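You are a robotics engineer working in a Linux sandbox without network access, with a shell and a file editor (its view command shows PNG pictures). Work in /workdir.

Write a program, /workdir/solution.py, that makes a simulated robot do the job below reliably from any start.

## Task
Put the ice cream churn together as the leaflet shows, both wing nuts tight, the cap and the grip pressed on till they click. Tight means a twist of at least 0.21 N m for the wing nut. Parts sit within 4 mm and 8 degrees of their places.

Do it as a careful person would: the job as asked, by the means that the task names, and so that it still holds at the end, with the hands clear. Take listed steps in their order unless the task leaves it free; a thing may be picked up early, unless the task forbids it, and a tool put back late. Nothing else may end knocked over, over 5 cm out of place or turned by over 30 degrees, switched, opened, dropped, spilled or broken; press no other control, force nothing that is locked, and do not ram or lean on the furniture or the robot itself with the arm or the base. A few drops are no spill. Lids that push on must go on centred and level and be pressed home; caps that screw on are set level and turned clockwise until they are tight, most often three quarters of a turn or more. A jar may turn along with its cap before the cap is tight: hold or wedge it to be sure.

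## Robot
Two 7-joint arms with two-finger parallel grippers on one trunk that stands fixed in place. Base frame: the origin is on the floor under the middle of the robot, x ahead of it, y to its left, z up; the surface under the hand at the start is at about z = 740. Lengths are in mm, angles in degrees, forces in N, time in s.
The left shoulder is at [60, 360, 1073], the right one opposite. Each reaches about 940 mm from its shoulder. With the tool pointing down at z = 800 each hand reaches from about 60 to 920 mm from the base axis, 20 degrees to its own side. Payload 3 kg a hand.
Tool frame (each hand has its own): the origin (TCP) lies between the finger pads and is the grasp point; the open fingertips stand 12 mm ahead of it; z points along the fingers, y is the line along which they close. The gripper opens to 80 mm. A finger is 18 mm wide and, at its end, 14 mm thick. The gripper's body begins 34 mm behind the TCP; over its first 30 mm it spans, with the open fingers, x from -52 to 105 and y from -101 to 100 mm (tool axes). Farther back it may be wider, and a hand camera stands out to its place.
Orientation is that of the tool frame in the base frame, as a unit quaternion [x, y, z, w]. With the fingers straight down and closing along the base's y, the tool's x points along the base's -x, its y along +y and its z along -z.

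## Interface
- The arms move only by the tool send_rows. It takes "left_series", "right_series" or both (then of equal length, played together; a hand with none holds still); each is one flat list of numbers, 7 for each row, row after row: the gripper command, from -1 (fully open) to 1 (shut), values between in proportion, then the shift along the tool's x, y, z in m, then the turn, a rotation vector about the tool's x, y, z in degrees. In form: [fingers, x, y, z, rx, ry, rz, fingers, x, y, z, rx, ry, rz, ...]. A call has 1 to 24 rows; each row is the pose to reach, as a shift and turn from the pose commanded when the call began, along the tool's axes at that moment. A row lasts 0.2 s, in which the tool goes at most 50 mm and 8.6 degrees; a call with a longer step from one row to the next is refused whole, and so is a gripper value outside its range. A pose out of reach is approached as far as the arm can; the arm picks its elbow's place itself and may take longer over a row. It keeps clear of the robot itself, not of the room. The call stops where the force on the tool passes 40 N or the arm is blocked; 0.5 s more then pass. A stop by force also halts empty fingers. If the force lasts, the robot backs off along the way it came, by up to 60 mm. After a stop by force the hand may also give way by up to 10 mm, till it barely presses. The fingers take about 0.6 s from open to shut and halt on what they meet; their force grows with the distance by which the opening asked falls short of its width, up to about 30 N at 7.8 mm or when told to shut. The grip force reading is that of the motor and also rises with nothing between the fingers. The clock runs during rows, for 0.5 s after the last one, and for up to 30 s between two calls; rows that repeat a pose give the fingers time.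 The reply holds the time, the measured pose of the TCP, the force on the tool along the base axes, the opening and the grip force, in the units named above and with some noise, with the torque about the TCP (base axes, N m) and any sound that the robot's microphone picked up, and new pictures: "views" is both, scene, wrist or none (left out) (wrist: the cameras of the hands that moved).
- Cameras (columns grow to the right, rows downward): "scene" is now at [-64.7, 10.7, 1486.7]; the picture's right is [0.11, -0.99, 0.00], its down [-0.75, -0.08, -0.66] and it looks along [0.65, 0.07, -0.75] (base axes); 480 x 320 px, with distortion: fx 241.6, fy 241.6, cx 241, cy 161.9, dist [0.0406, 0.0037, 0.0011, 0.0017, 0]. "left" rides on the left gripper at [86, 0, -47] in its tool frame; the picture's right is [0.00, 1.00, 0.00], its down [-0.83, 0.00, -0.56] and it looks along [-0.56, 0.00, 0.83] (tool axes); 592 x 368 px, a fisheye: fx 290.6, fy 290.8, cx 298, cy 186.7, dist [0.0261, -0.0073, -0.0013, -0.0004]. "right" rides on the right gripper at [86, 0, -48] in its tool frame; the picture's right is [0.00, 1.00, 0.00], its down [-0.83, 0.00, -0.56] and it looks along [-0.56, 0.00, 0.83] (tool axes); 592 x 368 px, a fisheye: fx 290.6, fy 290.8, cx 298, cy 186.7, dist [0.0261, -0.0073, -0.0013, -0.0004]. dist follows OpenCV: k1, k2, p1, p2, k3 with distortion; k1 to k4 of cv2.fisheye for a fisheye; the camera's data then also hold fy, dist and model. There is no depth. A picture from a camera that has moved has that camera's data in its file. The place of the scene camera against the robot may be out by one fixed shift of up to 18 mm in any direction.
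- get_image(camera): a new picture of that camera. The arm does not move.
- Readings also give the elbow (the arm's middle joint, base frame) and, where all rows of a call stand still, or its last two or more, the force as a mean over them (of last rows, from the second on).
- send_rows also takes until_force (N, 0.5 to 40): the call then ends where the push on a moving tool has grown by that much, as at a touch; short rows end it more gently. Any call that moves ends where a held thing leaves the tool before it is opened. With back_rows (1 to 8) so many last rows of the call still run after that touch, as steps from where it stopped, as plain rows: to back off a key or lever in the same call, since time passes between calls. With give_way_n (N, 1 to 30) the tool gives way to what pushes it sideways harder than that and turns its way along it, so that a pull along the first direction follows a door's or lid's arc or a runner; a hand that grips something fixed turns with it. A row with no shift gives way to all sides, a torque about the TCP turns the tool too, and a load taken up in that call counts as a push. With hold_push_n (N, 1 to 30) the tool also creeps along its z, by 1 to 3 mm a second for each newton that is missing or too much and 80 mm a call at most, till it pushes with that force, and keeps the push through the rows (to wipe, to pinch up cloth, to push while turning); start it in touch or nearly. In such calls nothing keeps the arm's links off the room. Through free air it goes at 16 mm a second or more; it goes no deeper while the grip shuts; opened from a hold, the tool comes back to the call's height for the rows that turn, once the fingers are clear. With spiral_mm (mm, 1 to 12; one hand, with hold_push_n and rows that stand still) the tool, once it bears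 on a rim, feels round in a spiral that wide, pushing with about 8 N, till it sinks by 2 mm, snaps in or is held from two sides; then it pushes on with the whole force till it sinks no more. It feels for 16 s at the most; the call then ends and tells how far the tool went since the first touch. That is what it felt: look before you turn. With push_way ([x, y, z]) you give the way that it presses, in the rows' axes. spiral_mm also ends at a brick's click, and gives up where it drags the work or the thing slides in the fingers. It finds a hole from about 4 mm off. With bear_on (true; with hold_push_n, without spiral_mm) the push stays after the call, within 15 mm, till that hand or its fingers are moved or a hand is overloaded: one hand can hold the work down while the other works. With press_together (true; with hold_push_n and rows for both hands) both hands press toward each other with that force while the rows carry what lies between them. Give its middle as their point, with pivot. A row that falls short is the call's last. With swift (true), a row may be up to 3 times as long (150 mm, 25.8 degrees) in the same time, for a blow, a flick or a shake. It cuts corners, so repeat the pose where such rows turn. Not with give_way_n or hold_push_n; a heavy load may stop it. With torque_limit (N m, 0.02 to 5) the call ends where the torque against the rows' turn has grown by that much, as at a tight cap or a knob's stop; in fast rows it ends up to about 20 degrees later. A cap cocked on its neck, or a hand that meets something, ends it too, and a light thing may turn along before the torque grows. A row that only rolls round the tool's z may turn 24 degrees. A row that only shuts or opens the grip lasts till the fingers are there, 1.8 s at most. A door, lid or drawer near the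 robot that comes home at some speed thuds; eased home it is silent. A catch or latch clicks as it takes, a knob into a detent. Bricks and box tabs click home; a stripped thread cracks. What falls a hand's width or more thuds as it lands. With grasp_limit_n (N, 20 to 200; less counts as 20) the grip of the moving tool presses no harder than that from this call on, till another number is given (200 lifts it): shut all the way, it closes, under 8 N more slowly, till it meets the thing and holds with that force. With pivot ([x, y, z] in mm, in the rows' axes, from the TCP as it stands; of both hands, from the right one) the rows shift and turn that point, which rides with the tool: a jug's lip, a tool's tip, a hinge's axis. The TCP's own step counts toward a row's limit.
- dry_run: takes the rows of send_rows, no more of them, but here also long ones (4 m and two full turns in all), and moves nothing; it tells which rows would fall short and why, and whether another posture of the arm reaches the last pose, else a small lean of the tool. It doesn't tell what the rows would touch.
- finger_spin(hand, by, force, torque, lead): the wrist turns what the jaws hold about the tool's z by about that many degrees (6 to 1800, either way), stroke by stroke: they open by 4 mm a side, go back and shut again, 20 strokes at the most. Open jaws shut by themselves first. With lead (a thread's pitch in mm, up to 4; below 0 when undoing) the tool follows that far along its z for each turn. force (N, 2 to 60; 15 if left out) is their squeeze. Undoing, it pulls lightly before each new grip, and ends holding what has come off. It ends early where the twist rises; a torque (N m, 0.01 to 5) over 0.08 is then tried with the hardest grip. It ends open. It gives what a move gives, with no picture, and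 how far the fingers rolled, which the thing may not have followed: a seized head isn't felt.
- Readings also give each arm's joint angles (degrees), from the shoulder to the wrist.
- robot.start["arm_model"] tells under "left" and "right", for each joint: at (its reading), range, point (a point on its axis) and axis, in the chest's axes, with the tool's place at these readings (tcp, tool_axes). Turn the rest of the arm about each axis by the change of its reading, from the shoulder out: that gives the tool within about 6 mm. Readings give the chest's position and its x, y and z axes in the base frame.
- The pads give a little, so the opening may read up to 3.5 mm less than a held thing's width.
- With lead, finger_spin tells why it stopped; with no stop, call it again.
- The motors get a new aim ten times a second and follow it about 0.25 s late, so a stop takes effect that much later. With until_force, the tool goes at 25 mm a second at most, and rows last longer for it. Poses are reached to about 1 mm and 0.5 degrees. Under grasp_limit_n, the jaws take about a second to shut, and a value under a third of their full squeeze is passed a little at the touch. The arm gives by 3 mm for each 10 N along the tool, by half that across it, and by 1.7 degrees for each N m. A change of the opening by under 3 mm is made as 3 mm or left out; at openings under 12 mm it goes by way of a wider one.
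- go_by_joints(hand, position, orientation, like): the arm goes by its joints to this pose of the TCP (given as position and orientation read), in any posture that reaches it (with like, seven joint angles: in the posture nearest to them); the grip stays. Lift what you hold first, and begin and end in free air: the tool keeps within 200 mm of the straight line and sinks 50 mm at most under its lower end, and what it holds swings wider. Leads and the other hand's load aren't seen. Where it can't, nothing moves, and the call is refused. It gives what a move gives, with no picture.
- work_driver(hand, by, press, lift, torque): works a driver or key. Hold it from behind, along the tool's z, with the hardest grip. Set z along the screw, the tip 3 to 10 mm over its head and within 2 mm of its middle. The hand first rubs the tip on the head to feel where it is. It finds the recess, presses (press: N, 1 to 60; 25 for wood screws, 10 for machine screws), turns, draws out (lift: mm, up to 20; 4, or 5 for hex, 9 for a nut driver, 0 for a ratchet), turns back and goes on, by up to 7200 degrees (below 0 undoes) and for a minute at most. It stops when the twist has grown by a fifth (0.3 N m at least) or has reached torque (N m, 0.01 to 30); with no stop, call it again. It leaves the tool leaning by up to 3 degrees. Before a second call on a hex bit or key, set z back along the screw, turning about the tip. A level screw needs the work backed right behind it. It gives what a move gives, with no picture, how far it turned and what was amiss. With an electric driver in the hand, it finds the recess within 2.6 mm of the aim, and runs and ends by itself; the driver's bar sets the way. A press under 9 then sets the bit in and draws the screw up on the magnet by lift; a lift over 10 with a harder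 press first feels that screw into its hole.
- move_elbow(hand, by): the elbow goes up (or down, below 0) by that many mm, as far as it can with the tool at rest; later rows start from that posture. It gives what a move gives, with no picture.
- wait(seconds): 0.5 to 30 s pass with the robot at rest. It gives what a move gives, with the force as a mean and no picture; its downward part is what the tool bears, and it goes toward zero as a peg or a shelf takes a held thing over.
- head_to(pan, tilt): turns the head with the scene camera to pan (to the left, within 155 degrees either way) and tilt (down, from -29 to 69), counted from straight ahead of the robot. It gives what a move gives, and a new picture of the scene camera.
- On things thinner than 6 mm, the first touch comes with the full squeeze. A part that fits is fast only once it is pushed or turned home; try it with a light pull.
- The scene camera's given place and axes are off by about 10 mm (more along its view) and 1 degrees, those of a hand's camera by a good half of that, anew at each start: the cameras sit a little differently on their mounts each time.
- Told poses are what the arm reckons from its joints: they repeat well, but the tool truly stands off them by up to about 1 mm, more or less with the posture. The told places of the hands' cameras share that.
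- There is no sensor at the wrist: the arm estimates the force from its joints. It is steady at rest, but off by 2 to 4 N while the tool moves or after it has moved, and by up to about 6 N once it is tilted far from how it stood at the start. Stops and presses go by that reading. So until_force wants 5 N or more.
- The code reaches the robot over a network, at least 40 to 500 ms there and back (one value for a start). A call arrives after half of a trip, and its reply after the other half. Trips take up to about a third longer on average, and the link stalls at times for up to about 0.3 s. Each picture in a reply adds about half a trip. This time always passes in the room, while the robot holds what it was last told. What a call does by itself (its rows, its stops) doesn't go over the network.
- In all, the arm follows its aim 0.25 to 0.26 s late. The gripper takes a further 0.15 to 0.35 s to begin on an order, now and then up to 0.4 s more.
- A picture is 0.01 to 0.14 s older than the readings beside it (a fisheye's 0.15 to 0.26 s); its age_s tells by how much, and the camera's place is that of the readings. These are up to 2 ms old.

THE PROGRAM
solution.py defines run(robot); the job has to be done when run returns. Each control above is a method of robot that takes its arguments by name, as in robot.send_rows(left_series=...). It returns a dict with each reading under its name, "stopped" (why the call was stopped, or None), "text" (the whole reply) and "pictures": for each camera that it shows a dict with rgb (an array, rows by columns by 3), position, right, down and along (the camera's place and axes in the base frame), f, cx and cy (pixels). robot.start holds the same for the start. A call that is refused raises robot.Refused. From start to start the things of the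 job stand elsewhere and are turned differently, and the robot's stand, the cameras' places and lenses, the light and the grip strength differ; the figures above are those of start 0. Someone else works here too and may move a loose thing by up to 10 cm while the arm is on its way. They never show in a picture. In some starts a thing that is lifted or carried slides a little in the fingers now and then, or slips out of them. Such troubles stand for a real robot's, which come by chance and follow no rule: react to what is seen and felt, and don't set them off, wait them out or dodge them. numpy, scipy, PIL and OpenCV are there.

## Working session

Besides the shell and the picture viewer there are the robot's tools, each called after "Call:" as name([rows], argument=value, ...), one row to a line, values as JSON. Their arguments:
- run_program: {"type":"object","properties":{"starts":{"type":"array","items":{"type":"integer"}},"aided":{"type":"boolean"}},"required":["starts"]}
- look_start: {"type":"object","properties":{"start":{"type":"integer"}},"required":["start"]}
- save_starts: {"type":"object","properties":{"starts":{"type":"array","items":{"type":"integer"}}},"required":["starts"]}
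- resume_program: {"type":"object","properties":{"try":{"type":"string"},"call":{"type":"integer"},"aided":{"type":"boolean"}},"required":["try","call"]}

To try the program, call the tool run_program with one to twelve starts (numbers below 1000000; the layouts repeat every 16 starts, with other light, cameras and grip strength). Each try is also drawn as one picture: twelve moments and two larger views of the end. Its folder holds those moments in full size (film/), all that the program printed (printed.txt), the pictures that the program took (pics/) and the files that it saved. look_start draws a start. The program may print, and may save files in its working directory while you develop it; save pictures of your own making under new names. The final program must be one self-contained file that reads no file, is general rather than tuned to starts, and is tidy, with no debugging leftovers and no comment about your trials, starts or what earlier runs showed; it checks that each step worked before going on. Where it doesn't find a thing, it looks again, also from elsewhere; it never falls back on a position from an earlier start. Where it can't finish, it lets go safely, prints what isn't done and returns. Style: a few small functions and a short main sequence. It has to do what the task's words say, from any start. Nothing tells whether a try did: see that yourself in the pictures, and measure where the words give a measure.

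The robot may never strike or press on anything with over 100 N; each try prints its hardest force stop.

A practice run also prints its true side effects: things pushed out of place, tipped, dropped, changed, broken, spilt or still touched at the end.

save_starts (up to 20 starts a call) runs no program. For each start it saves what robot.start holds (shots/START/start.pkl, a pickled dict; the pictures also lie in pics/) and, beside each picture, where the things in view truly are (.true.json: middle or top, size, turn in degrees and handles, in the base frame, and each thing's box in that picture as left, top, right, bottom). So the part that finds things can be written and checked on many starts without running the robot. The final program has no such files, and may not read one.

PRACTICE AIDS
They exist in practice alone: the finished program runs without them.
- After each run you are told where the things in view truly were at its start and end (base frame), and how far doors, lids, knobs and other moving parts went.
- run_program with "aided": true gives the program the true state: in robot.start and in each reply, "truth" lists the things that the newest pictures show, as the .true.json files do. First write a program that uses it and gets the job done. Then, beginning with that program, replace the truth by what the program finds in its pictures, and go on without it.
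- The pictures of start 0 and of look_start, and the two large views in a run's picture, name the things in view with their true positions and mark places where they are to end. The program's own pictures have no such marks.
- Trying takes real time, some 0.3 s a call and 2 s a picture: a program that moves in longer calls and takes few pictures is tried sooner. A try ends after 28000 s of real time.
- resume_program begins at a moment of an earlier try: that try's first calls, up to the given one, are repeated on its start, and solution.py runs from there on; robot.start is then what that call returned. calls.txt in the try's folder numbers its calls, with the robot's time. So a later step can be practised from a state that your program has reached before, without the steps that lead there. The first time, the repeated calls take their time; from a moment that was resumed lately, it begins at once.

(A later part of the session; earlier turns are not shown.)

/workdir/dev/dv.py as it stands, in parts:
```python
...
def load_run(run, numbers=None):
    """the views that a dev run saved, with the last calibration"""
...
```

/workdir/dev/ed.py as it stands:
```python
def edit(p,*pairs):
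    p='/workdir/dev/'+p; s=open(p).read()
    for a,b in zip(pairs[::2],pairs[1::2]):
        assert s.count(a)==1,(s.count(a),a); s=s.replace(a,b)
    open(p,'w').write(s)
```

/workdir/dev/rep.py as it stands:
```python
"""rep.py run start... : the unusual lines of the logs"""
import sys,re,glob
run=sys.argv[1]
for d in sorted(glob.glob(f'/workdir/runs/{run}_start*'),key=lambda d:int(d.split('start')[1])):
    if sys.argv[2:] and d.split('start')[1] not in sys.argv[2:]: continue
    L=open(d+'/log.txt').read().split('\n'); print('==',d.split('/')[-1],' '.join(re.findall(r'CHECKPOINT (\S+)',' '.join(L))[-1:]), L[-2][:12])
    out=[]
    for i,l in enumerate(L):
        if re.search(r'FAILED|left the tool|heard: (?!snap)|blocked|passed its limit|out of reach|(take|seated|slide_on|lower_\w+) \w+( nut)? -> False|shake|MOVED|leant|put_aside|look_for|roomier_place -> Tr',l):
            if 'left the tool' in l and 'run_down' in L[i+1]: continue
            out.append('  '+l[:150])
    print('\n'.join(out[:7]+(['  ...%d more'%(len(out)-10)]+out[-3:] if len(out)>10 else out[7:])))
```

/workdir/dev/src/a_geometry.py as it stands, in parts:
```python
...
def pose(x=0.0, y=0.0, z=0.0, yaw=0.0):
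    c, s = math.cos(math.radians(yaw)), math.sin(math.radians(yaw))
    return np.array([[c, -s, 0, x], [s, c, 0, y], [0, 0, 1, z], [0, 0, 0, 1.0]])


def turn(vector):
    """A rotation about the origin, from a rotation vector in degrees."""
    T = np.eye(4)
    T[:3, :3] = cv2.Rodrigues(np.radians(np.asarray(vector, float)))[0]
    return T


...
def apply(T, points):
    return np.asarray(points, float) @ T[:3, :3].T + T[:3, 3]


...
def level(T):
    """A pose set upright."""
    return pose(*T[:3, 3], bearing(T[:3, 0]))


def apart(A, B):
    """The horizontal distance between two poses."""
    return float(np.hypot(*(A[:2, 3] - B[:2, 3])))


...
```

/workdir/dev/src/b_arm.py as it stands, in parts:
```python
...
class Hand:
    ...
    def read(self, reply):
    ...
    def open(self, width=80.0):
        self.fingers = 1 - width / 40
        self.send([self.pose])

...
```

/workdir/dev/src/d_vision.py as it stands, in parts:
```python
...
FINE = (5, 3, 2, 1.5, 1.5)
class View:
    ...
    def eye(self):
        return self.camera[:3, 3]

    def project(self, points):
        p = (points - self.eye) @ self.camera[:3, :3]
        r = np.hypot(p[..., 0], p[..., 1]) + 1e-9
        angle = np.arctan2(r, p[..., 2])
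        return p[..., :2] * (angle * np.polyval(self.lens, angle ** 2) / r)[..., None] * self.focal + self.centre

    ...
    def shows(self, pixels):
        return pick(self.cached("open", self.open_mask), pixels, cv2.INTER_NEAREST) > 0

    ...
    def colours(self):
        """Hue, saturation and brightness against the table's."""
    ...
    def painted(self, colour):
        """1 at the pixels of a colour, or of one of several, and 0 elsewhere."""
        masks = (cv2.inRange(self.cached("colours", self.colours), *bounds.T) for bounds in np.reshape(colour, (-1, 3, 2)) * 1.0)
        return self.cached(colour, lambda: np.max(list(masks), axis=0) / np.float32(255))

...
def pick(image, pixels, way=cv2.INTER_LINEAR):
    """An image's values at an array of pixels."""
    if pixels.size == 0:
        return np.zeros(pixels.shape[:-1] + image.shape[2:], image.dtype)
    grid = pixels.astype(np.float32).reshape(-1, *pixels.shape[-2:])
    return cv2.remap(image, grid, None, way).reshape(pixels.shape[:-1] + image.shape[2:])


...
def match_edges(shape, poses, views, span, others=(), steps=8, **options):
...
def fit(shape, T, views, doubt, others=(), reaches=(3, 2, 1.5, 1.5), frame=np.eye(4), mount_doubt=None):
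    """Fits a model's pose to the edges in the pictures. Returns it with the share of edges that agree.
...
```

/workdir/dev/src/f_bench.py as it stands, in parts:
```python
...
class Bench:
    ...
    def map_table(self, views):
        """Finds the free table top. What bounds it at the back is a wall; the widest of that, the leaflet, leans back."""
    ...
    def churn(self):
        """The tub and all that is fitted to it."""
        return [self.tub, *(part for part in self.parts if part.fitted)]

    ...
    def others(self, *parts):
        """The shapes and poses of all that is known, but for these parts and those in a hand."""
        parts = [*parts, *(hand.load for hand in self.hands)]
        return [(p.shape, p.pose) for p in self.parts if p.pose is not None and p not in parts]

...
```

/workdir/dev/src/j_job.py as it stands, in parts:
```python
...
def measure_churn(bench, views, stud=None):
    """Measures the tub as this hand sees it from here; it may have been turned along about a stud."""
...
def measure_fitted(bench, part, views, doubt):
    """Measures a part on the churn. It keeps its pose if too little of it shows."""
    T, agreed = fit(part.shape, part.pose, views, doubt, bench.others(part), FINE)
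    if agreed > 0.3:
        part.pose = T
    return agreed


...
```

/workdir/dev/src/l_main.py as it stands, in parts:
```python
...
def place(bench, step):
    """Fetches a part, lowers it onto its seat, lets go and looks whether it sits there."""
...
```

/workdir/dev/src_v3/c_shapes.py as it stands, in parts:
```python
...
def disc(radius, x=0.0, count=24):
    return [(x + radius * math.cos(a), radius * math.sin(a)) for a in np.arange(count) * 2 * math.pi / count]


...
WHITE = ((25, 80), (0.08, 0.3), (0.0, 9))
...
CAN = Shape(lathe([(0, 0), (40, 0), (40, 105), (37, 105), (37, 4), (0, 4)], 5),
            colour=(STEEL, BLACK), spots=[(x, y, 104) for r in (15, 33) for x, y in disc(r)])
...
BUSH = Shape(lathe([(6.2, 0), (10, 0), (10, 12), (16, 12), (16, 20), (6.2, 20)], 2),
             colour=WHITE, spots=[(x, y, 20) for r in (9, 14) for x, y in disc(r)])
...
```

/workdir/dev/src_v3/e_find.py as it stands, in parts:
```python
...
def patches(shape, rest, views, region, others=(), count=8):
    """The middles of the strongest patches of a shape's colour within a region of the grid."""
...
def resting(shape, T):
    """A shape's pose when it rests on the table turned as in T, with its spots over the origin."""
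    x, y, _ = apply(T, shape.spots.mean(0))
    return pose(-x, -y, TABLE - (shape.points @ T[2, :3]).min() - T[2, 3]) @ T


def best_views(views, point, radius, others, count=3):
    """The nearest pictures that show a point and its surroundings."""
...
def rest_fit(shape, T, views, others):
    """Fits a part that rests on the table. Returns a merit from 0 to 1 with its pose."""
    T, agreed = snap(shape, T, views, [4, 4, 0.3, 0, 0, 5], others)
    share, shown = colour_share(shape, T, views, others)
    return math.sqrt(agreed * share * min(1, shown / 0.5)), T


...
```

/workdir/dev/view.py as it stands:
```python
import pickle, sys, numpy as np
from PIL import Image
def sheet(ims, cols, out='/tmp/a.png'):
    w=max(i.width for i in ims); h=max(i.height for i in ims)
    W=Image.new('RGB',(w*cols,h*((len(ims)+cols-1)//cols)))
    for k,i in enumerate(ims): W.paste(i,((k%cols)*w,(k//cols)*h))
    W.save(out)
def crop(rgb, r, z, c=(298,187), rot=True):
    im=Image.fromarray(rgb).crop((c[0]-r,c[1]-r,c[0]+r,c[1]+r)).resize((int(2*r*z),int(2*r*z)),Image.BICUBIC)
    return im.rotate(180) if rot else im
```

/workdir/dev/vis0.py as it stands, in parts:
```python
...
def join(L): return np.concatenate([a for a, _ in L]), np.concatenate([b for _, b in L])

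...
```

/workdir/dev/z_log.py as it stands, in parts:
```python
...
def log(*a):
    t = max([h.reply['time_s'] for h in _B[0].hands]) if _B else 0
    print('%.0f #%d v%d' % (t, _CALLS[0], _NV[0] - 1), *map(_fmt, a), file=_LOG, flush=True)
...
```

```bash
cd /workdir/dev; python3 rep.py 050; grep -v "measure_load" ../runs/050_start2050/log.txt | cut -c1-170 | sed -n 1,40p
```

```text
== 050_start74 grip7 1340 #688 v1
  93 #35 v15 take can -> False w 16.00
  102 #38 v16 take can -> False w 16.00
  336 #150 v52    > send_rows in row 5 (left hand): the held thing left the tool  F [0.1 0.2 0.7] z 804.80
  339 #150 v52 sight FAILED the yoke slipped out of the fingers
  339 #150 v52 place FAILED the yoke slipped out of the fingers
  348 #155 v55 seated left -> False
  369 #164 v59 look_for -> None <471.6 -93.8 738.8 y95.0 l0.0>
  ...2 more
  716 #352 v100 place FAILED the wing nut slipped out of the fingers
  722 #355 v102 seated left -> False
  744 #365 v106 look_for -> None <549.4 -169.4 746.8 y11.2 l100.0>
== 050_start75 grip7 1213 #617 v1

== 050_start76 grip7 1240 #627 v1

== 050_start77 grip7 1360 #673 v1
  322 #142 v49    > send_rows in row 3 (right hand): the held thing left the tool  F [-1.9  0.9 -0.1] z 773.00
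  323 #142 v49 take FAILED the yoke slipped out of the fingers
  323 #142 v49 place FAILED the yoke slipped out of the fingers
  333 #147 v52 seated right -> False
  361 #157 v56 look_for -> None <482.8 -416.9 739.5 y175.9 l0.0>
  446 #195 v70    > send_rows  right hand out of reach, approached as far as the arm can: row 18 (row 18: the arm is stretched; short by 4.0 mm and 8.0 
  452 #196 v70    > send_rows  right hand out of reach, approached as far as the arm can: row 1 (row 1: the arm is stretched; short by 2.0 mm and 4.0 de
  453 #197 v70    > send_rows  right hand out of reach, approached as far as the arm can: row 4 (row 4: the arm is stretched; short by 10.0 mm and 0.0 d
  1266 #622 v160    > send_rows  right hand out of reach, approached as far as the arm can: row 11 (row 11: the arm is stretched; short by 5.0 mm and 6.
== 050_start78 grip7 1398 #680 v1
  1063 #514 v126 slide_on left -> False off -0.59 2.19 1.6 [-1.3 -0.4 -0.7]
  1106 #533 v129 slide_on left -> False off -1.91 0.64 2.3 [ 2.5  0.8 -1.8]
== 050_start79 grip7 1495 #719 v1

== 050_start89 grip7 1321 #692 v1
  399 #179 v60 take wing nut -> False w 42.90
  978 #499 v126 churn MOVED <591.4 102.2 740.0 y149.5 l0.0> <596.6 113.8 740.0 y144.9 l0.0>
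  1237 #642 v169 slide_on FAILED the grip slid in the fingers
  1237 #642 v169 place FAILED the grip slid in the fingers
  1251 #649 v170 put_aside left -> None
== 050_start1005 grip7 1680 #820 v2
  247 #107 v39    > send_rows in row 3 (right hand): the held thing left the tool  F [1.3 0.3 0.8] z 785.60
  248 #107 v39 take FAILED the lid slipped out of the fingers
  248 #107 v39 place FAILED the lid slipped out of the fingers
  258 #112 v42 seated right -> False
  284 #122 v46 look_for -> None <457.0 300.1 739.9 y-0.2 l0.0>
  554 #245 v83 slide_on FAILED the wing nut slid in the fingers
  554 #245 v83 place FAILED the wing nut slid in the fingers
  ...10 more
  1523 #743 v200 place FAILED the grip slipped out of the fingers
  1532 #748 v203 seated right -> False
  1557 #758 v207 look_for -> None <520.3 198.4 751.8 y19.7 l90.0>
== 050_start1010  184 #71 v27 
  129 #49 v20    > send_rows  left hand out of reach, approached as far as the arm can: row 7 (row 7: the arm is stretched; short by 10.0 mm and 2.0 deg
  164 #64 v25    > send_rows  right hand out of reach, approached as far as the arm can: row 7 (row 7: the arm is stretched; short by 10.0 mm and 2.0 de
  184 #71 v27 find FAILED the bush was not found
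== 050_start2008 grip7 1181 #625 v1
  1118 #584 v152    > send_rows in row 1 (left hand): the force on the tool passed its limit at 40 N (the readings are from after the   F [ 0.5 -0.9  0.
== 050_start2020 grip7 1433 #731 v1
  133 #51 v20    > send_rows  left hand out of reach, approached as far as the arm can: row 7 (row 7: the arm is stretched; short by 20.0 mm and 4.0 deg
  170 #66 v25    > send_rows  right hand out of reach, approached as far as the arm can: row 7 (row 7: the arm is stretched; short by 19.0 mm and 4.0 de
  1012 #502 v133 churn MOVED <567.4 7.3 740.9 y-114.3 l0.0> <583.7 12.3 740.9 y-110.5 l0.0>
== 050_start2050 can4 1151 #578 v1
  151 #62 v24 take dasher -> False w 21.40
  202 #85 v32 lower_dasher left -> False
  206 #88 v33 sight FAILED the dasher slid in the fingers
  206 #88 v33 place FAILED the dasher slid in the fingers
  225 #95 v34 put_aside left -> None
  271 #118 v42 lower_dasher left -> False
  297 #132 v46 lower_dasher left -> False
  ...40 more
  1133 #570 v174 lower_dasher left -> False
  1135 #571 v174 place FAILED the dasher did not go on
  1151 #578 v175 put_aside left -> None
67 #31 v13 find -> None
67 #31 v13 CHECKPOINT survey real 126
67 #31 v13 plan can <737.4 111.1 739.6 y-2.3 l0.0> (Tr(left yp[-56.  -0.] w3 goal<522.3 21.3 754.0 y-26.4 l0.0>) c19 True)
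102 #35 v14 find_again can -> True <737.1 108.7 739.4 y-2.3 l0.0>
109 #39 v16 approach can -> True <737.1 109.1 740.4 y-2.3 l0.0>
110 #40 v16 shut 4.30
112 #42 v17 take can -> True w 4.30
130 #49 v20 sight left tub -> <522.1 19.7 754.8 y-24.5 l0.0> tub <522.1 19.7 740.8 y-174.5 l0.0>
136 #53 v20 steer left -> None off 0.26 0.27 12.2 [-0.1 -1.5 -0.8]
139 #55 v21 slide_on left -> True off -0.04 -0.28 0.1 [ 0.1 -0.3  2.8]
146 #60 v23 inspect left can -> True <521.5 20.3 755.4 y-24.5 l0.2> tub <521.4 19.8 740.7 y-174.5 l0.0>
146 #60 v23 seated left -> True
146 #60 v23 place -> None
146 #60 v23 CHECKPOINT can4 real 239
146 #60 v23 plan dasher <755.0 253.7 741.3 y33.0 l0.0> (Tr(left yp[-84.  -0.] w8 goal<521.5 20.3 758.7 y5.5 l0.0>) c12 True)
151 #62 v24 find_again dasher -> False <760.5 243.5 739.4 y32.9 l0.0>
151 #62 v24 approach dasher -> False <760.5 243.5 739.4 y32.9 l0.0>
151 #62 v24 take dasher -> False w 21.40
151 #62 v24 plan dasher <760.5 243.5 739.4 y32.9 l0.0> (Tr(left yp[-84.   0.] w8 goal<521.5 20.3 758.7 y-84.5 l0.0>) c16 True)
157 #64 v25 find_again dasher -> True <759.7 243.4 739.5 y33.1 l0.0>
164 #68 v27 approach dasher -> True <759.5 243.5 740.5 y33.1 l0.0>
165 #69 v27 shut 7.80
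167 #71 v28 take dasher -> True w 7.80
187 #78 v31 sight left can -> <521.8 22.4 757.6 y-85.7 l0.0> tub <521.3 20.9 739.6 y-174.5 l0.0>
195 #82 v31 steer left -> None off 0.19 -0.32 102.1 [-0.9  0.4 -0.7]
195 #83 v31    > send_rows in row 6 (left hand): the force on the tool changed by as much as was asked  F [-0.6  0.6  0.4] z 1015.30
197 #85 v32    > send_rows in row 7 (left hand): the force on the tool changed by as much as was asked  F [-1.3  0.   0.1] z 1003.60
202 #85 v32 lower_dasher left -> False
206 #88 v33 sight FAILED the dasher slid in the fingers
206 #88 v33 place FAILED the dasher slid in the fingers
225 #95 v34 set_down left -> None
225 #95 v34 put_aside left -> None
225 #95 v34 plan dasher <720.0 140.0 740.0 y-85.5 l0.0> (Tr(left yp[-86.   0.] w8 goal<521.8 22.4 757.6 y-175.7 l0.0>) c14 True)
230 #97 v35 find_again dasher -> True <720.5 140.5 739.9 y-84.9 l0.0>
237 #101 v37 approach dasher -> True <720.5 140.6 740.2 y-84.9 l0.0>
239 #102 v37 shut 7.80
241 #104 v38 take dasher -> True w 7.80
258 #111 v41 sight left can -> <521.1 24.0 757.6 y-177.4 l0.0> tub <521.3 20.9 739.6 y-174.5 l0.0>
265 #115 v41 steer left -> None off -0.11 -0.28 102.2 [-0.5  0.1 -1.6]
265 #116 v41    > send_rows in row 6 (left hand): the force on the tool changed by as much as was asked  F [-0.5  0.5 -0.1] z 1014.70
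```

```bash
cd /workdir/dev; python3 sv.py 440 3 '050_1010/0' 1 7 8 15 18 '050_2050/0' 7 8
```

```text
(no output)
```

View /tmp/a.png

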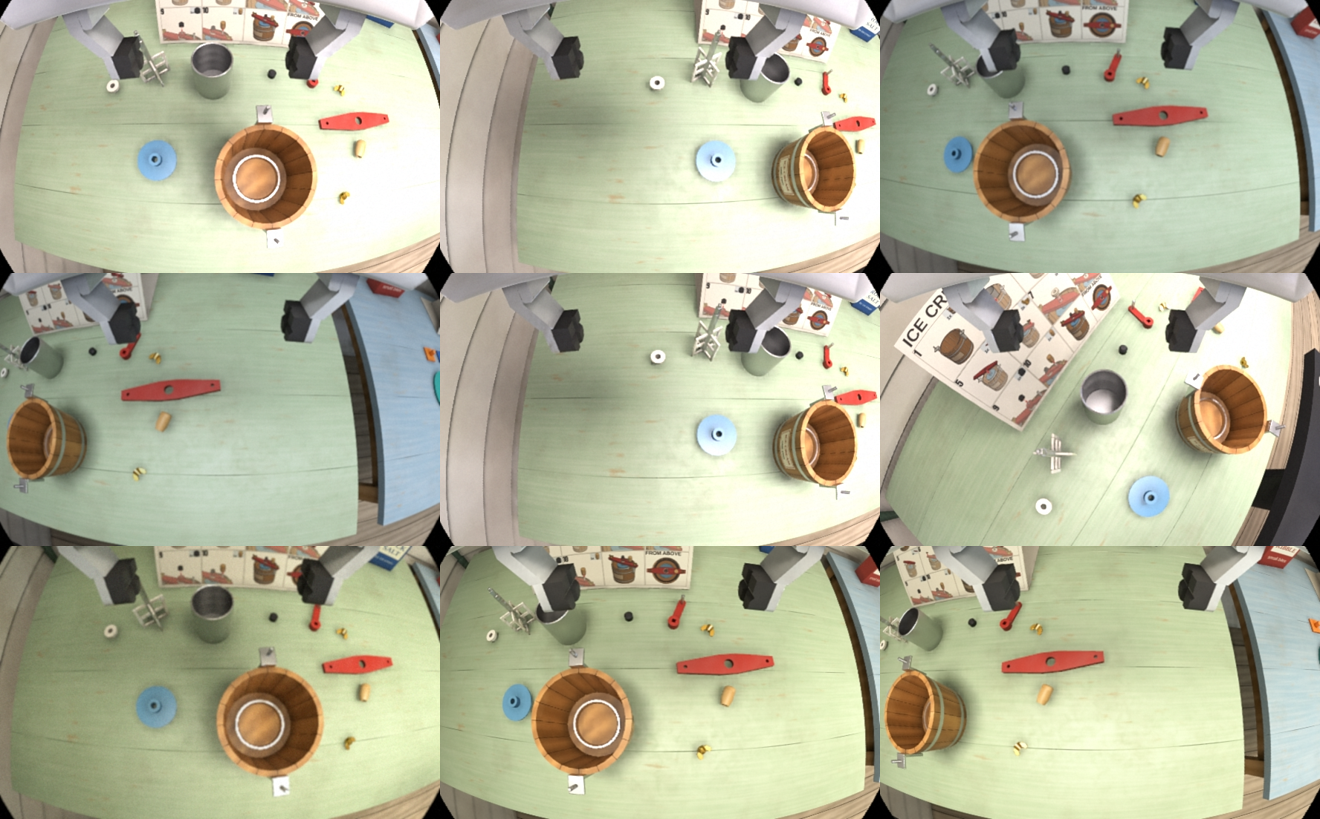

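```bash
cd /workdir/dev; grep "measure_load\|sight\|steer\|send_rows\|lower_d" ../runs/050_start2050/log.txt | sed 's/the force on the tool changed by as much as was asked/touch/' | cut -c1-150 | sed -n 10,52p; python3 - <<'E'
import pickle,glob
for r in ('050_start2050',):
    c=pickle.load(open(f'/workdir/runs/{r}/cp_survey.pkl','rb')); print(c['mount'])
E
python3 sv.py 400 3 '050_2050/dasher:28' 'dasher,can:31' 'dasher,can:32' 'can:31' 'dasher:41' 'can:41'
```

```text
183 #76 v30 measure_load left -> 0.64 [-0.71, 0.52, 157.08, 0.12, 0.61, -1.52]
187 #78 v31 measure_load left -> 0.71 [-0.24, 0.5, 156.03, 0.12, 0.24, -1.4]
187 #78 v31 sight left can -> <521.8 22.4 757.6 y-85.7 l0.0> tub <521.3 20.9 739.6 y-174.5 l0.0>
195 #82 v31 steer left -> None off 0.19 -0.32 102.1 [-0.9  0.4 -0.7]
195 #83 v31    > send_rows in row 6 (left hand): touch  F [-0.6  0.6  0.4] z 1015.30
197 #84 v32 measure_load left -> 0.70 [0.42, 0.68, 156.02, -0.04, 0.66, -1.7]
197 #85 v32    > send_rows in row 7 (left hand): touch  F [-1.3  0.   0.1] z 1003.60
202 #85 v32 lower_dasher left -> False
206 #88 v33 measure_load left -> 0.68 [29.99, -1.31, 152.71, 0.69, 12.03, -1.95]
206 #88 v33 sight FAILED the dasher slid in the fingers
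216 #91 v34 measure_load left -> 0.70 [30.38, -0.81, 152.76, 0.51, 12.25, -1.75]
241 #104 v38 measure_load left -> 0.59 [-0.62, 0.42, 155.54, 0.04, -0.03, 88.73]
249 #107 v39 measure_load left -> 0.63 [-0.5, 0.75, 155.47, 0.16, 0.11, 88.89]
254 #109 v40 measure_load left -> 0.58 [-0.6, 0.82, 155.44, 0.11, 0.1, 88.7]
258 #111 v41 measure_load left -> 0.65 [-0.9, 0.78, 155.37, 0.01, -0.02, 88.58]
258 #111 v41 sight left can -> <521.1 24.0 757.6 y-177.4 l0.0> tub <521.3 20.9 739.6 y-174.5 l0.0>
265 #115 v41 steer left -> None off -0.11 -0.28 102.2 [-0.5  0.1 -1.6]
265 #116 v41    > send_rows in row 6 (left hand): touch  F [-0.5  0.5 -0.1] z 1014.70
268 #117 v42 measure_load left -> 0.65 [-0.3, 0.52, 155.43, 0.33, 0.17, 88.36]
268 #118 v42    > send_rows in row 3 (left hand): touch  F [-1.3  0.5 -2.1] z 1013.60
271 #118 v42 lower_dasher left -> False
275 #121 v43 measure_load left -> 0.63 [4.98, -0.16, 156.54, 2.45, 2.04, 87.96]
280 #123 v44 measure_load left -> 0.65 [4.83, 0.15, 156.56, 2.37, 1.98, 88.14]
284 #125 v45 measure_load left -> 0.60 [4.9, 0.35, 156.53, 2.22, 2.18, 87.61]
284 #125 v45 sight left can -> <521.2 24.3 757.5 y-177.6 l0.0> tub <521.2 20.9 739.5 y-174.5 l0.0>
291 #129 v45 steer left -> None off -0.03 -0.31 102.4 [-1.1  1.  -1.1]
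291 #130 v45    > send_rows in row 6 (left hand): touch  F [-1.   1.3  0.3] z 1014.70
294 #131 v46 measure_load left -> 0.54 [4.73, -0.32, 156.46, 2.37, 1.93, 87.64]
294 #132 v46    > send_rows in row 3 (left hand): touch  F [-0.4  0.8 -2.3] z 1014.00
297 #132 v46 lower_dasher left -> False
301 #135 v47 measure_load left -> 0.68 [10.54, -0.53, 155.61, 4.26, 3.6, 87.63]
301 #135 v47 sight FAILED the dasher slid in the fingers
311 #138 v48 measure_load left -> 0.61 [9.75, -0.62, 155.67, 3.82, 3.26, 87.86]
334 #151 v52 measure_load left -> 0.56 [-0.24, -0.08, 155.77, 0.19, -0.01, 88.55]
343 #154 v53 measure_load left -> 0.65 [-0.02, 0.37, 155.78, 0.44, 0.02, 88.8]
348 #156 v54 measure_load left -> 0.69 [0.04, 0.36, 155.8, 0.36, 0.16, 88.78]
352 #158 v55 measure_load left -> 0.65 [-0.25, 0.44, 155.72, 0.16, 0.13, 88.62]
352 #158 v55 sight left can -> <521.0 25.7 757.7 y-175.2 l0.0> tub <521.5 21.0 739.7 y-174.6 l0.0>
359 #162 v55 steer left -> None off 0.24 -0.35 102.4 [-1.4  1.5 -1.9]
359 #163 v55    > send_rows in row 5 (left hand): touch  F [-1.1  1.2 -0.6] z 1015.10
362 #164 v56 measure_load left -> 0.58 [0.06, 0.51, 155.72, 0.32, 0.3, 88.32]
362 #165 v56    > send_rows in row 3 (left hand): touch  F [-1.4  1.4 -1.1] z 1014.70
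365 #165 v56 lower_dasher left -> False
[array([-0.91785672, -3.27616377,  0.14951077, -0.26869115,  0.58162023,
       -1.4802976 ]), array([-0.32691284, -0.4045292 ,  0.34762137,  0.00430399,  0.34492027,
       -0.00676882])]
```

View /tmp/a.png

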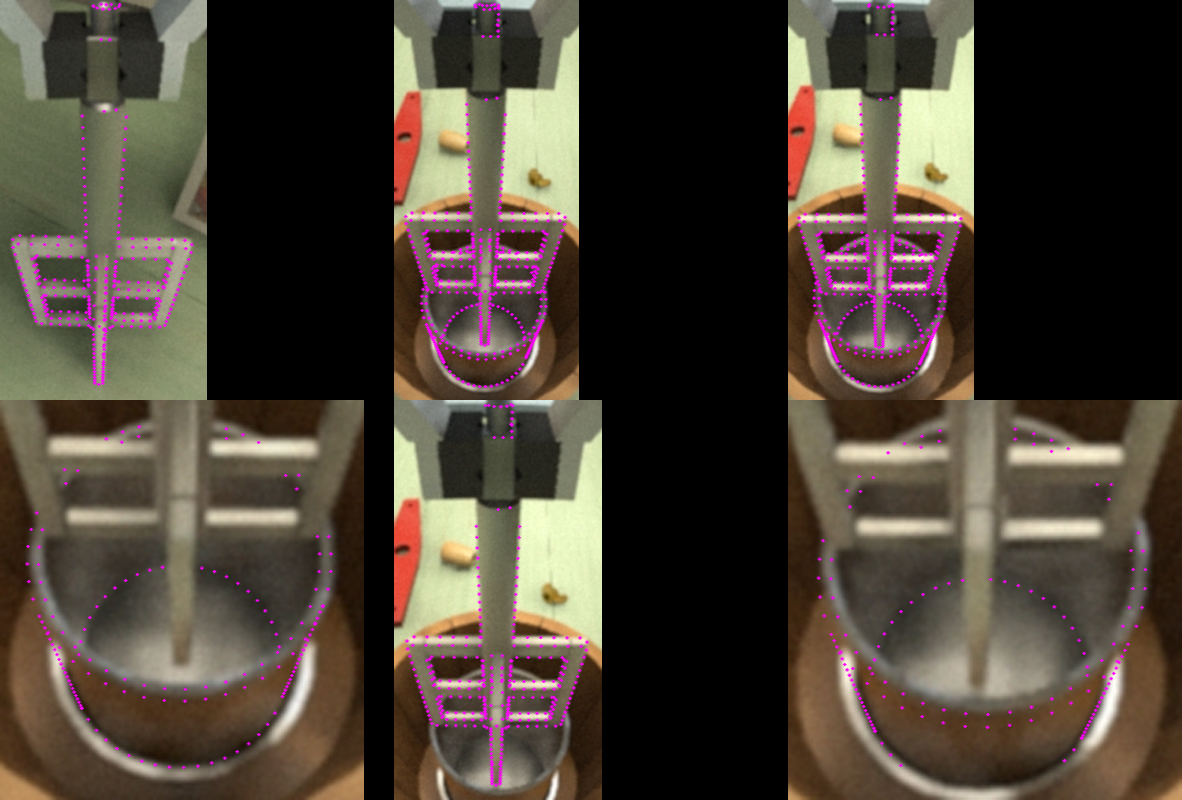

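```bash
cd /workdir/dev; cat > t_can2.py <<'E'
from dv import *
import re
rows=[]
for d in sorted(glob.glob('/workdir/runs/0[45][045]_start*')):
    L=open(d+'/log.txt').read()
    m=re.search(r'v(\d+) sight \w+ can -> <(\S+) (\S+) .*tub <(\S+) (\S+)',L)
    if not m: continue
    k=int(m.group(1)); V,H,b=load_run(d.split('/')[-1],{k-2,k-1,k}); v=V[k]; views=[V[k-2],V[k-1],v]
    for p,T in zip(b.parts,v.poses): p.pose=T
    b.can.fitted=True; b.dasher.pose=None
    measure_churn(b,views); others=b.others(b.can); ref=b.can.pose
    ax=v.tool[:3,:2]
    def e(T): return (T-ref)[:3,3]@ax
    res=[]
    T,a=fit(CAN,ref,views,[.7,.7,0,0,0,2],others,FINE); res+=[*e(T),a]
    T,a=fit(CAN,ref,views,[.7,.7,0,0,0,2],others,(2,1.5,1.5)); res+=[*e(T),a]
    T=match_edges(CAN,[b.tub.pose@pose(z=14)],views,4,others)[0]; res+=[*e(T)]
    T,a=fit(CAN,T,views,[.7,.7,0,0,0,2],others,(2,1.5,1.5)); res+=[*e(T),a]
    res+=[*e(b.tub.pose)]
    bad=len(re.findall('lower_dasher \w+ -> False',L))
    print(d.split('/')[-1][:3]+'_'+d.split('start')[1].ljust(5),' | '.join(' '.join('%5.2f'%x for x in res[i:j]) for i,j in ((0,3),(3,6),(6,8),(8,11),(11,13))),bad or '',flush=True); rows.append(res)
print(np.mean(rows,0)); print(np.std(rows,0))
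E
time python3 t_can2.py
```

```text
040_51    -0.22 -0.54  0.59 | -0.25 -0.51  0.59 | -0.02 -0.85 | -0.25 -0.59  0.63 |  0.50  0.78 
040_53    -1.01  0.20  0.64 | -1.02  0.19  0.61 | -0.23 -0.84 | -1.02  0.17  0.61 | -3.18 -0.31 
040_54    -0.28 -0.01  0.69 | -0.27 -0.01  0.70 |  0.10  0.07 | -0.27 -0.01  0.70 | -0.28  0.57 
040_55    -0.35 -0.22  0.81 | -0.35 -0.22  0.81 |  0.02 -0.92 | -0.36 -0.23  0.80 | -0.45  0.05 
040_56     1.08 -0.34  0.76 |  1.08 -0.34  0.77 |  1.53  0.31 |  1.12 -0.34  0.77 |  1.34 -0.62 
040_57     0.51 -0.68  0.74 |  0.53 -0.67  0.74 |  0.49 -1.05 |  0.56 -0.71  0.74 |  0.28  0.01 
040_58     0.21 -0.04  0.76 |  0.21 -0.07  0.75 |  3.48 -0.51 |  3.87 -0.22  0.44 |  0.54 -0.54 
040_59     0.69  0.32  0.77 |  0.69  0.32  0.77 |  0.98  0.54 |  0.69  0.33  0.77 |  1.56  0.51 
040_60     0.16 -0.32  0.79 |  0.15 -0.32  0.79 |  0.09 -0.29 |  0.15 -0.32  0.78 |  0.19  0.27 
040_61    -0.46  0.29  0.72 | -0.44  0.29  0.72 |  0.30 -0.41 | -0.45  0.27  0.73 | -0.49  0.31 
040_62     0.67 -0.66  0.66 |  0.66 -0.68  0.64 |  0.68 -1.19 |  0.69 -0.66  0.64 |  0.30  0.73 
040_63    -0.25 -0.18  0.83 | -0.24 -0.19  0.82 | -0.53  0.15 | -0.25 -0.19  0.83 |  4.15 -0.36 
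044_51     0.24 -0.61  0.70 |  0.23 -0.65  0.71 |  0.48  0.12 |  0.26 -0.62  0.71 | -0.92 -0.55 
044_57     0.23 -0.98  0.75 |  0.17 -0.99  0.79 |  0.45 -0.92 |  0.18 -1.00  0.77 | -0.16 -0.83 
044_67     0.49  0.03  0.73 |  0.49  0.04  0.73 | -0.06  0.09 |  0.48  0.04  0.72 | -0.17  0.14 
044_73    -0.24 -0.35  0.72 | -0.24 -0.35  0.72 |  0.38 -0.75 | -0.21 -0.36  0.73 | -0.84  0.50 
045_105    0.44 -1.09  0.66 |  0.46 -1.08  0.64 |  0.95 -1.63 |  0.47 -1.12  0.65 | -0.53 -0.59 
045_64    -0.36 -0.22  0.61 | -0.35 -0.19  0.63 |  0.23 -0.16 | -0.31 -0.21  0.61 | -0.66  0.30 
045_65     0.34 -0.31  0.79 |  0.33 -0.31  0.80 |  0.74 -0.36 |  0.33 -0.31  0.80 |  0.68 -0.36 
045_66    -0.38 -0.83  0.44 | -0.62 -0.70  0.48 | -0.47 -1.01 | -0.48 -0.81  0.45 | -0.96 -0.13 
045_69    -0.67 -0.39  0.57 | -0.70 -0.35  0.58 | -0.12 -0.47 | -0.71 -0.36  0.57 | -3.09  0.00 
045_71    -0.54  0.50  0.58 | -0.56  0.48  0.57 |  2.00 -0.52 |  2.91 -0.95  0.46 |  0.49  0.32 
045_72     0.98 -0.51  0.71 |  0.97 -0.51  0.70 |  0.60 -0.68 |  1.01 -0.53  0.70 |  0.16 -0.59 
045_83     0.07 -0.71  0.62 |  0.06 -0.70  0.62 |  0.28 -0.46 |  0.07 -0.71  0.62 | -0.27 -0.53 
045_89     0.18 -0.52  0.75 |  0.18 -0.52  0.74 |  0.88 -0.60 |  0.21 -0.52  0.74 | -0.12 -0.54 
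045_99     0.27 -0.06  0.71 |  0.29 -0.06  0.68 |  0.64  0.81 |  0.25 -0.13  0.70 | -0.36 -0.22 
050_1005  -0.05  0.40  0.74 | -0.05  0.40  0.75 |  0.62  0.72 | -0.04  0.40  0.73 | -0.62  0.01 
050_2008   0.66 -0.19  0.74 |  0.66 -0.18  0.74 |  0.66  0.11 |  0.67 -0.19  0.74 |  0.12  0.40 
050_2020  -0.15 -0.01  0.69 | -0.14 -0.01  0.69 |  0.32  0.38 | -0.11  0.09  0.68 | -0.68  0.36 
050_2050   0.91  0.53  0.42 | -1.28 -0.44  0.56 |  0.54 -1.09 |  0.70 -1.31  0.39 | -0.39 -0.22 24
050_74     0.65 -0.17  0.75 |  0.63 -0.17  0.76 |  3.14  0.05 |  3.70  0.90  0.55 |  0.54 -0.37 
050_75     0.99 -0.27  0.69 |  1.02 -0.18  0.66 |  0.84  0.87 |  0.98 -0.20  0.67 | -0.20 -0.05 
050_76     0.43 -0.50  0.74 |  0.44 -0.52  0.75 |  0.76  0.34 |  0.47 -0.51  0.75 | -0.66 -0.61 
050_77     0.01  0.02  0.78 | -0.00  0.02  0.79 |  0.47  0.18 |  0.00  0.02  0.79 | -0.54 -0.04 
050_78    -0.02 -0.39  0.50 | -0.39  0.30  0.53 |  0.25 -0.67 | -0.03 -0.54  0.45 |  0.11  0.31 
050_79     0.17 -0.21  0.80 |  0.15 -0.20  0.81 |  0.01 -0.55 |  0.16 -0.19  0.82 |  5.75  0.39 
050_89     0.41 -0.64  0.73 |  0.41 -0.64  0.73 |  1.24 -1.13 |  0.46 -0.64  0.73 | -0.06 -0.53 
[ 0.16 -0.26  0.69  0.08 -0.26  0.7   0.61 -0.33  0.43 -0.33  0.68  0.03 -0.05]
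[0.49 0.39 0.1  0.54 0.37 0.09 0.82 0.61 1.03 0.44 0.12 1.49 0.43]/workdir/dev/t_can2.py:20: SyntaxWarning: invalid escape sequence '\w'
  bad=len(re.findall('lower_dasher \w+ -> False',L))

real	0m16.825s
user	0m16.661s
sys	0m0.096s
```

```bash
cd /workdir/dev; for r in 050_start79 045_start69 040_start63; do grep "inspect . *can\|inspect.*can \|sight \w* can\|sight \w* tub\|inspect.*dasher\|lower_dasher" ../runs/$r/log.txt | head -6 | cut -c1-190; done; grep -n "slide_on left -> False" -B12 -A3 ../runs/050_start78/log.txt | sed 's/the force on the tool changed by as much as was asked/touch/' | cut -c1-170 | head -50
```

```text
137 #48 v20 sight left tub -> <621.1 194.5 754.1 y-64.9 l0.0> tub <621.1 194.5 740.1 y-4.9 l0.0>
158 #59 v23 inspect left can -> True <620.6 193.8 753.7 y-64.8 l0.1> tub <621.0 194.9 740.2 y-4.8 l0.0>
203 #76 v30 sight left can -> <621.3 194.0 757.4 y-94.7 l0.0> tub <621.9 194.8 739.4 y-4.8 l0.0>
236 #91 v33 lower_dasher left -> True
246 #96 v35 inspect left dasher -> True <620.9 194.2 757.6 y-95.0 l0.2> tub <621.6 194.9 739.9 y-4.9 l0.0> <620.9 194.2 757.6 y-95.0 l0.2>
354 #144 v52 sight left tub -> <621.4 194.5 879.9 y175.1 l0.0> tub <621.4 194.5 740.2 y-4.9 l0.0>
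120 #49 v21 sight left tub -> <560.7 67.9 754.1 y-58.0 l0.0> tub <560.7 67.9 740.1 y-88.0 l0.0>
137 #60 v24 inspect left can -> True <560.8 68.4 754.3 y-58.0 l0.3> tub <560.8 67.8 740.1 y-88.0 l0.0>
178 #77 v31 sight left can -> <560.9 68.0 757.3 y91.2 l0.0> tub <561.3 68.0 739.3 y-87.7 l0.0>
208 #92 v34 lower_dasher left -> True
217 #97 v36 inspect left dasher -> True <560.3 68.2 758.5 y91.7 l0.1> tub <561.1 68.2 740.2 y-87.8 l0.0> <560.3 68.2 758.5 y91.7 l0.1>
384 #173 v64 sight right tub -> <561.0 67.2 879.6 y91.2 l0.0> tub <561.0 67.2 739.9 y-88.8 l0.0>
132 #48 v20 sight left tub -> <620.7 193.6 754.3 y-64.6 l0.0> tub <620.7 193.6 740.3 y-4.6 l0.0>
152 #59 v23 inspect left can -> True <620.9 194.5 754.1 y-64.6 l0.1> tub <620.5 193.9 740.2 y-4.6 l0.0>
196 #76 v30 sight left can -> <621.1 194.2 758.0 y-93.9 l0.0> tub <620.9 193.9 740.0 y-4.4 l0.0>
228 #91 v33 lower_dasher left -> True
237 #96 v35 inspect left dasher -> True <621.3 194.3 758.0 y-94.9 l0.3> tub <620.7 193.9 740.3 y-4.5 l0.0> <621.3 194.3 758.0 y-94.9 l0.3>
339 #144 v52 sight left tub -> <620.8 193.7 879.8 y175.6 l0.0> tub <620.8 193.7 740.1 y-4.4 l0.0>
233-1016 #495 v123 take bush -> True w 29.80
234-1025 #498 v124 measure_load left -> 0.54 [-10.72, 0.05, 25.79, 1.44, -10.52, -14.95]
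235-1028 #500 v125 measure_load left -> 0.65 [-11.83, -0.32, 26.25, 1.49, -11.93, -14.95]
236-1031 #502 v126 measure_load left -> 0.56 [-8.74, 0.05, 25.17, 0.92, -9.23, -15.0]
237-1031 #502 v126 sight left dasher -> <443.3 116.1 879.4 y-49.1 l0.0> tub <442.8 115.8 739.7 y-168.7 l0.0>
238-1038 #506 v126 steer left -> None off -0.08 0.14 40.6 [-0.4 -0.4 -0.4]
239-1038 #507 v126    > send_rows in row 5 (left hand): touch  F [ 0.3  1.  -1.7] z 943.50
240-1042 #509 v126    > send_rows in row 11 (left hand): touch  F [ 0.5  0.  -0.9] z 918.80
241-1046 #511 v126    > send_rows in row 3 (left hand): touch  F [ 1.2  0.1 -1.2] z 918.50
242-1048 #512 v126    > send_rows in row 4 (left hand): it sank and bears again, or is held from two sides the left tool went since the first touch: [-1.4, 1.8, -2.3] F [
243-1055 #513 v126    > send_rows in row 3 (left hand): touch  F [-0.1 -0.2 -1.1] z 907.70
244-1057 #514 v126    > send_rows in row 4 (left hand): it sank and bears again, or is held from two sides the left tool went since the first touch: [1.1, -0.1, -0.1] F [
245:1063 #514 v126 slide_on left -> False off -0.59 2.19 1.6 [-1.3 -0.4 -0.7]
246-1068 #517 v127 measure_load left -> 0.54 [-12.66, -0.23, 26.29, 2.09, -13.7, -14.9]
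247-1071 #519 v128 measure_load left -> 0.56 [-12.04, -0.54, 25.54, 2.39, -12.02, -14.85]
248-1075 #521 v129 measure_load left -> 0.55 [-9.3, -0.58, 24.58, 1.94, -9.68, -14.87]
249-1075 #521 v129 sight left dasher -> <443.9 116.5 879.4 y-47.6 l0.0> tub <442.9 115.6 739.7 y-169.0 l0.0>
250-1082 #525 v129 steer left -> None off -0.37 0.16 39.4 [-0.7 -0.4 -1.1]
251-1082 #526 v129    > send_rows in row 21 (left hand): touch  F [-0.1  1.3 -1.1] z 919.00
252-1088 #528 v129    > send_rows in row 3 (left hand): touch  F [-0.3  1.9 -0.9] z 918.80
253-1091 #530 v129    > send_rows in row 3 (left hand): touch  F [ 0.   1.8 -1. ] z 918.80
254-1092 #531 v129    > send_rows in row 4 (left hand): it sank and bears again, or is held from two sides the left tool went since the first touch: [-2.7, 1.7, -11.6] F 
255-1098 #532 v129    > send_rows in row 3 (left hand): touch  F [ 1.1  0.2 -1.6] z 907.40
256-1100 #533 v129    > send_rows in row 4 (left hand): it sank and bears again, or is held from two sides the left tool went since the first touch: [-0.5, -0.4, 0.5] F [
257:1106 #533 v129 slide_on left -> False off -1.91 0.64 2.3 [ 2.5  0.8 -1.8]
258-1112 #536 v130 measure_load left -> 0.56 [-12.35, -0.77, 25.66, 2.87, -13.48, -14.82]
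259-1115 #538 v131 measure_load left -> 0.60 [-11.8, -0.69, 25.52, 3.24, -12.49, -14.76]
260-1118 #540 v132 measure_load left -> 0.59 [-9.68, -0.66, 24.82, 2.55, -10.6, -14.8]
```

```bash
cd /workdir/dev; cat > t_host.py <<'E'
from dv import *
import re
n=0
for d in sorted(glob.glob('/workdir/runs/0[45][045]_start*')):
    L=open(d+'/log.txt').read()
    for j,m in enumerate(re.finditer(r'v(\d+) sight \w+ (can|dasher|crank) ->',L)):
        if j>8: break
        k=int(m.group(1)); V,H,b=load_run(d.split('/')[-1],{k-2,k-1,k}); v=V[k]; views=[V[k-2],V[k-1],v]
        for p,(T,f) in zip(b.parts,v.d['state']['parts']): p.pose,p.fitted=T,f
        load=b.parts[v.d['load']]; load.pose=None; host=getattr(b,m.group(2))
        measure_churn(b,views); others=b.others(host); ref=host.pose; ax=level(v.tool@turn([0,180,0]))[:3,:2]
        doubt=[.7,.7,0,0,0,2]
        T0,a0=fit(host.shape,ref,views,doubt,others,FINE)
        fits=[(T0,a0)]+[fit(host.shape,pose(x,y)@ref,views,doubt,others,(2,1.5,1.5)) for x,y in [(0,0),*disc(2,count=6)]]
        T1,a1=max(fits,key=lambda i:i[1]); n+=1
        if apart(T0,T1)>0.4: print(d.split('/')[-1][:3]+'_'+d.split('start')[1].ljust(5),k,load.name,host.name,(T0-ref)[:3,3]@ax,'%.2f'%a0,(T1-ref)[:3,3]@ax,'%.2f'%a1,'from tub',(T1-b.tub.pose)[:2,3],flush=True)
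print(n)
E
time python3 t_host.py
```

```text
045_66    30 dasher can [ 0.38 -0.83] 0.44 [ 0.97 -0.54] 0.52 from tub [-0.5   0.02]
045_89    172 grip crank [0.37 0.05] 0.25 [-0.24  0.33] 0.39 from tub [0.32 0.18]
045_89    175 grip crank [0.87 0.65] 0.25 [-2.14 -0.89] 0.33 from tub [-1.92  0.47]
050_1005  219 grip crank [-0.38  0.83] 0.63 [0.67 0.88] 0.64 from tub [ 1.93 -0.07]
050_2020  152 crank dasher [0.44 0.12] 0.58 [-0.15  0.15] 0.58 from tub [-0.68 -0.98]
050_2050  31 dasher can [-0.91  0.53] 0.42 [ 1.28 -0.44] 0.56 from tub [-0.23 -0.77]
050_2050  41 dasher can [-1.71 -0.79] 0.37 [ 2.55 -1.53] 0.54 from tub [-0.8  -1.14]
050_2050  45 dasher can [-0.24  0.32] 0.33 [ 2.62 -1.08] 0.47 from tub [-1.34  0.52]
050_2050  55 dasher can [-1.29 -0.51] 0.45 [ 2.38 -1.44] 0.55 from tub [-1.35  0.99]
050_2050  59 dasher can [-0.11 -0.49] 0.37 [ 1.84 -1.6 ] 0.44 from tub [-2.    2.76]
050_2050  63 dasher can [0.1  0.23] 0.43 [ 2.46 -1.42] 0.44 from tub [-2.27  2.22]
050_2050  72 dasher can [-0.34 -0.08] 0.43 [ 2.78 -1.53] 0.50 from tub [-2.18  1.83]
050_2050  76 dasher can [ 1.5 -0.2] 0.38 [ 2.46 -1.25] 0.42 from tub [-2.06  2.52]
050_2050  86 dasher can [-0.37  0.5 ] 0.40 [ 1.25 -1.41] 0.46 from tub [-2.33  2.15]
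050_78    30 dasher can [ 0.02 -0.39] 0.50 [0.4  0.34] 0.53 from tub [ 0.13 -0.42]
050_78    126 bush dasher [-0.61  1.12] 0.45 [-2.23  1.32] 0.53 from tub [-0.11  1.84]
220
real	2m58.815s
user	2m57.947s
sys	0m0.239s
```

```bash
cd /workdir/dev; python3 - <<'E'
from ed import edit
edit('src/j_job.py',
'''    """Measures a part on the churn. It keeps its pose if too little of it shows."""
    T, agreed = fit(part.shape, part.pose, views, doubt, bench.others(part), FINE)
    if agreed > 0.3:
        part.pose = T
    return agreed
''','''    """Measures a part on the churn, from all round its place. It keeps its pose if too little of it shows."""
    starts = [(part.pose, FINE)] + [(pose(x, y) @ part.pose, FINE[2:]) for x, y in [(0, 0), *disc(2, count=6)]]
    fits = [fit(part.shape, T, views, doubt, bench.others(part), reaches) for T, reaches in starts]
    T, agreed = max(fits, key=lambda item: item[1] - 0.02 * apart(item[0], part.pose))
    if agreed > 0.3:
        part.pose = T
''')
E
cat > t_b.py <<'E'
from dv import *
V,H,b=load_run('050_start1010')
v=V[max(V)]
for p,T in zip(b.parts,v.poses): p.pose=T
print([h.table_tint for h in H.values()])
T=pose(730,350,740); views=list(V.values())
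for k,v in V.items():
    px=v.project(apply(T,BUSH.spots))
    if v.shows(px).mean()>.7:
        c=pick(v.colours(),px); print(k,v.d['side'][0],int(np.linalg.norm(v.eye-T[:3,3])),np.median(c,0),np.median(pick(v.rgb,px),0),'%.2f'%pick(v.painted(WHITE),px).mean(), 'table',np.median(pick(v.rgb,v.project(apply(T,[(x,y,0) for x,y in disc(45)]))),0))
b.map_table(views[:14]); print(b.top[int((730-240)/4),int((350+700)/4)], b.top.sum())
print(np.round(patches(BUSH,resting(BUSH,np.eye(4)),views,b.top,b.others(b.bush))))
near=best_views(views,T[:3,3],20,b.others(b.bush)); print(rest_fit(BUSH,T,near,b.others(b.bush))[0])
E
python3 t_b.py
```

```text
[(-0.01192164421081543-0.15409493446350098j), (-0.08888864517211914-0.13449311256408691j)]
1 l 502 [84.56  0.14  0.24] [255. 255. 252.] 0.11 table [205.5 214.  178.5]
2 l 494 [84.8   0.14  0.18] [255. 255. 253.] 0.05 table [220.5 230.5 194. ]
4 l 554 [84.83  0.14  0.19] [255. 255. 251.] 0.07 table [223.5 234.5 196.5]
5 l 554 [84.23  0.14  0.2 ] [255. 255. 251.] 0.07 table [222.5 233.  195. ]
6 l 517 [83.97  0.13  0.29] [255.  254.5 250. ] 0.17 table [194.5 203.5 170. ]
7 r 677 [46.44  0.13  0.33] [197. 198. 189.] 0.99 table [135.5 149.5 127.5]
8 r 865 [47.82  0.12  0.23] [177. 178. 171.] 0.96 table [135.5 144.  128.5]
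9 r 563 [47.18  0.13  0.33] [201. 202. 193.] 0.94 table [142.  156.5 134. ]
10 r 512 [48.92  0.13  0.36] [203. 205. 197.] 0.99 table [139.  154.5 132. ]
11 r 537 [50.17  0.13  0.36] [218. 219. 212.] 0.91 table [148.  162.5 140.5]
12 r 608 [46.29  0.12  0.3 ] [191.  192.5 183. ] 0.90 table [138.5 152.  129.5]
13 r 523 [41.15  0.13  0.34] [186. 185. 175.] 1.00 table [127. 140. 118.]
15 l 501 [83.97  0.13  0.28] [255. 255. 250.] 0.11 table [199. 208. 173.]
16 r 676 [43.71  0.12  0.33] [197.  198.5 187.5] 0.99 table [137.  152.  128.5]
17 r 865 [45.31  0.12  0.21] [187.5 188.5 178.5] 0.94 table [146.  157.5 138.5]
18 l 469 [84.93  0.14  0.22] [255. 255. 253.] 0.02 table [209.5 217.  182. ]
19 l 568 [85.04  0.14  0.22] [255. 255. 252.] 0.09 table [210.5 218.5 183.5]
20 l 475 [84.11  0.14  0.3 ] [255. 254. 250.] 0.10 table [193. 200. 169.]
22 l 584 [82.71  0.12  0.29] [254. 253. 247.] 0.28 table [190. 198. 167.]
26 r 543 [46.87  0.14  0.36] [201. 201. 193.] 1.00 table [133. 147. 125.]
True 53051
[[ 728.  348.  760.]
 [ 840. -152.  760.]
 [ 848.  236.  760.]
 [ 836. -100.  760.]
 [ 840.  -20.  760.]
 [ 356. -636.  760.]
 [ 456.  604.  760.]
 [ 840.   96.  760.]]
0.15268091807393078
```

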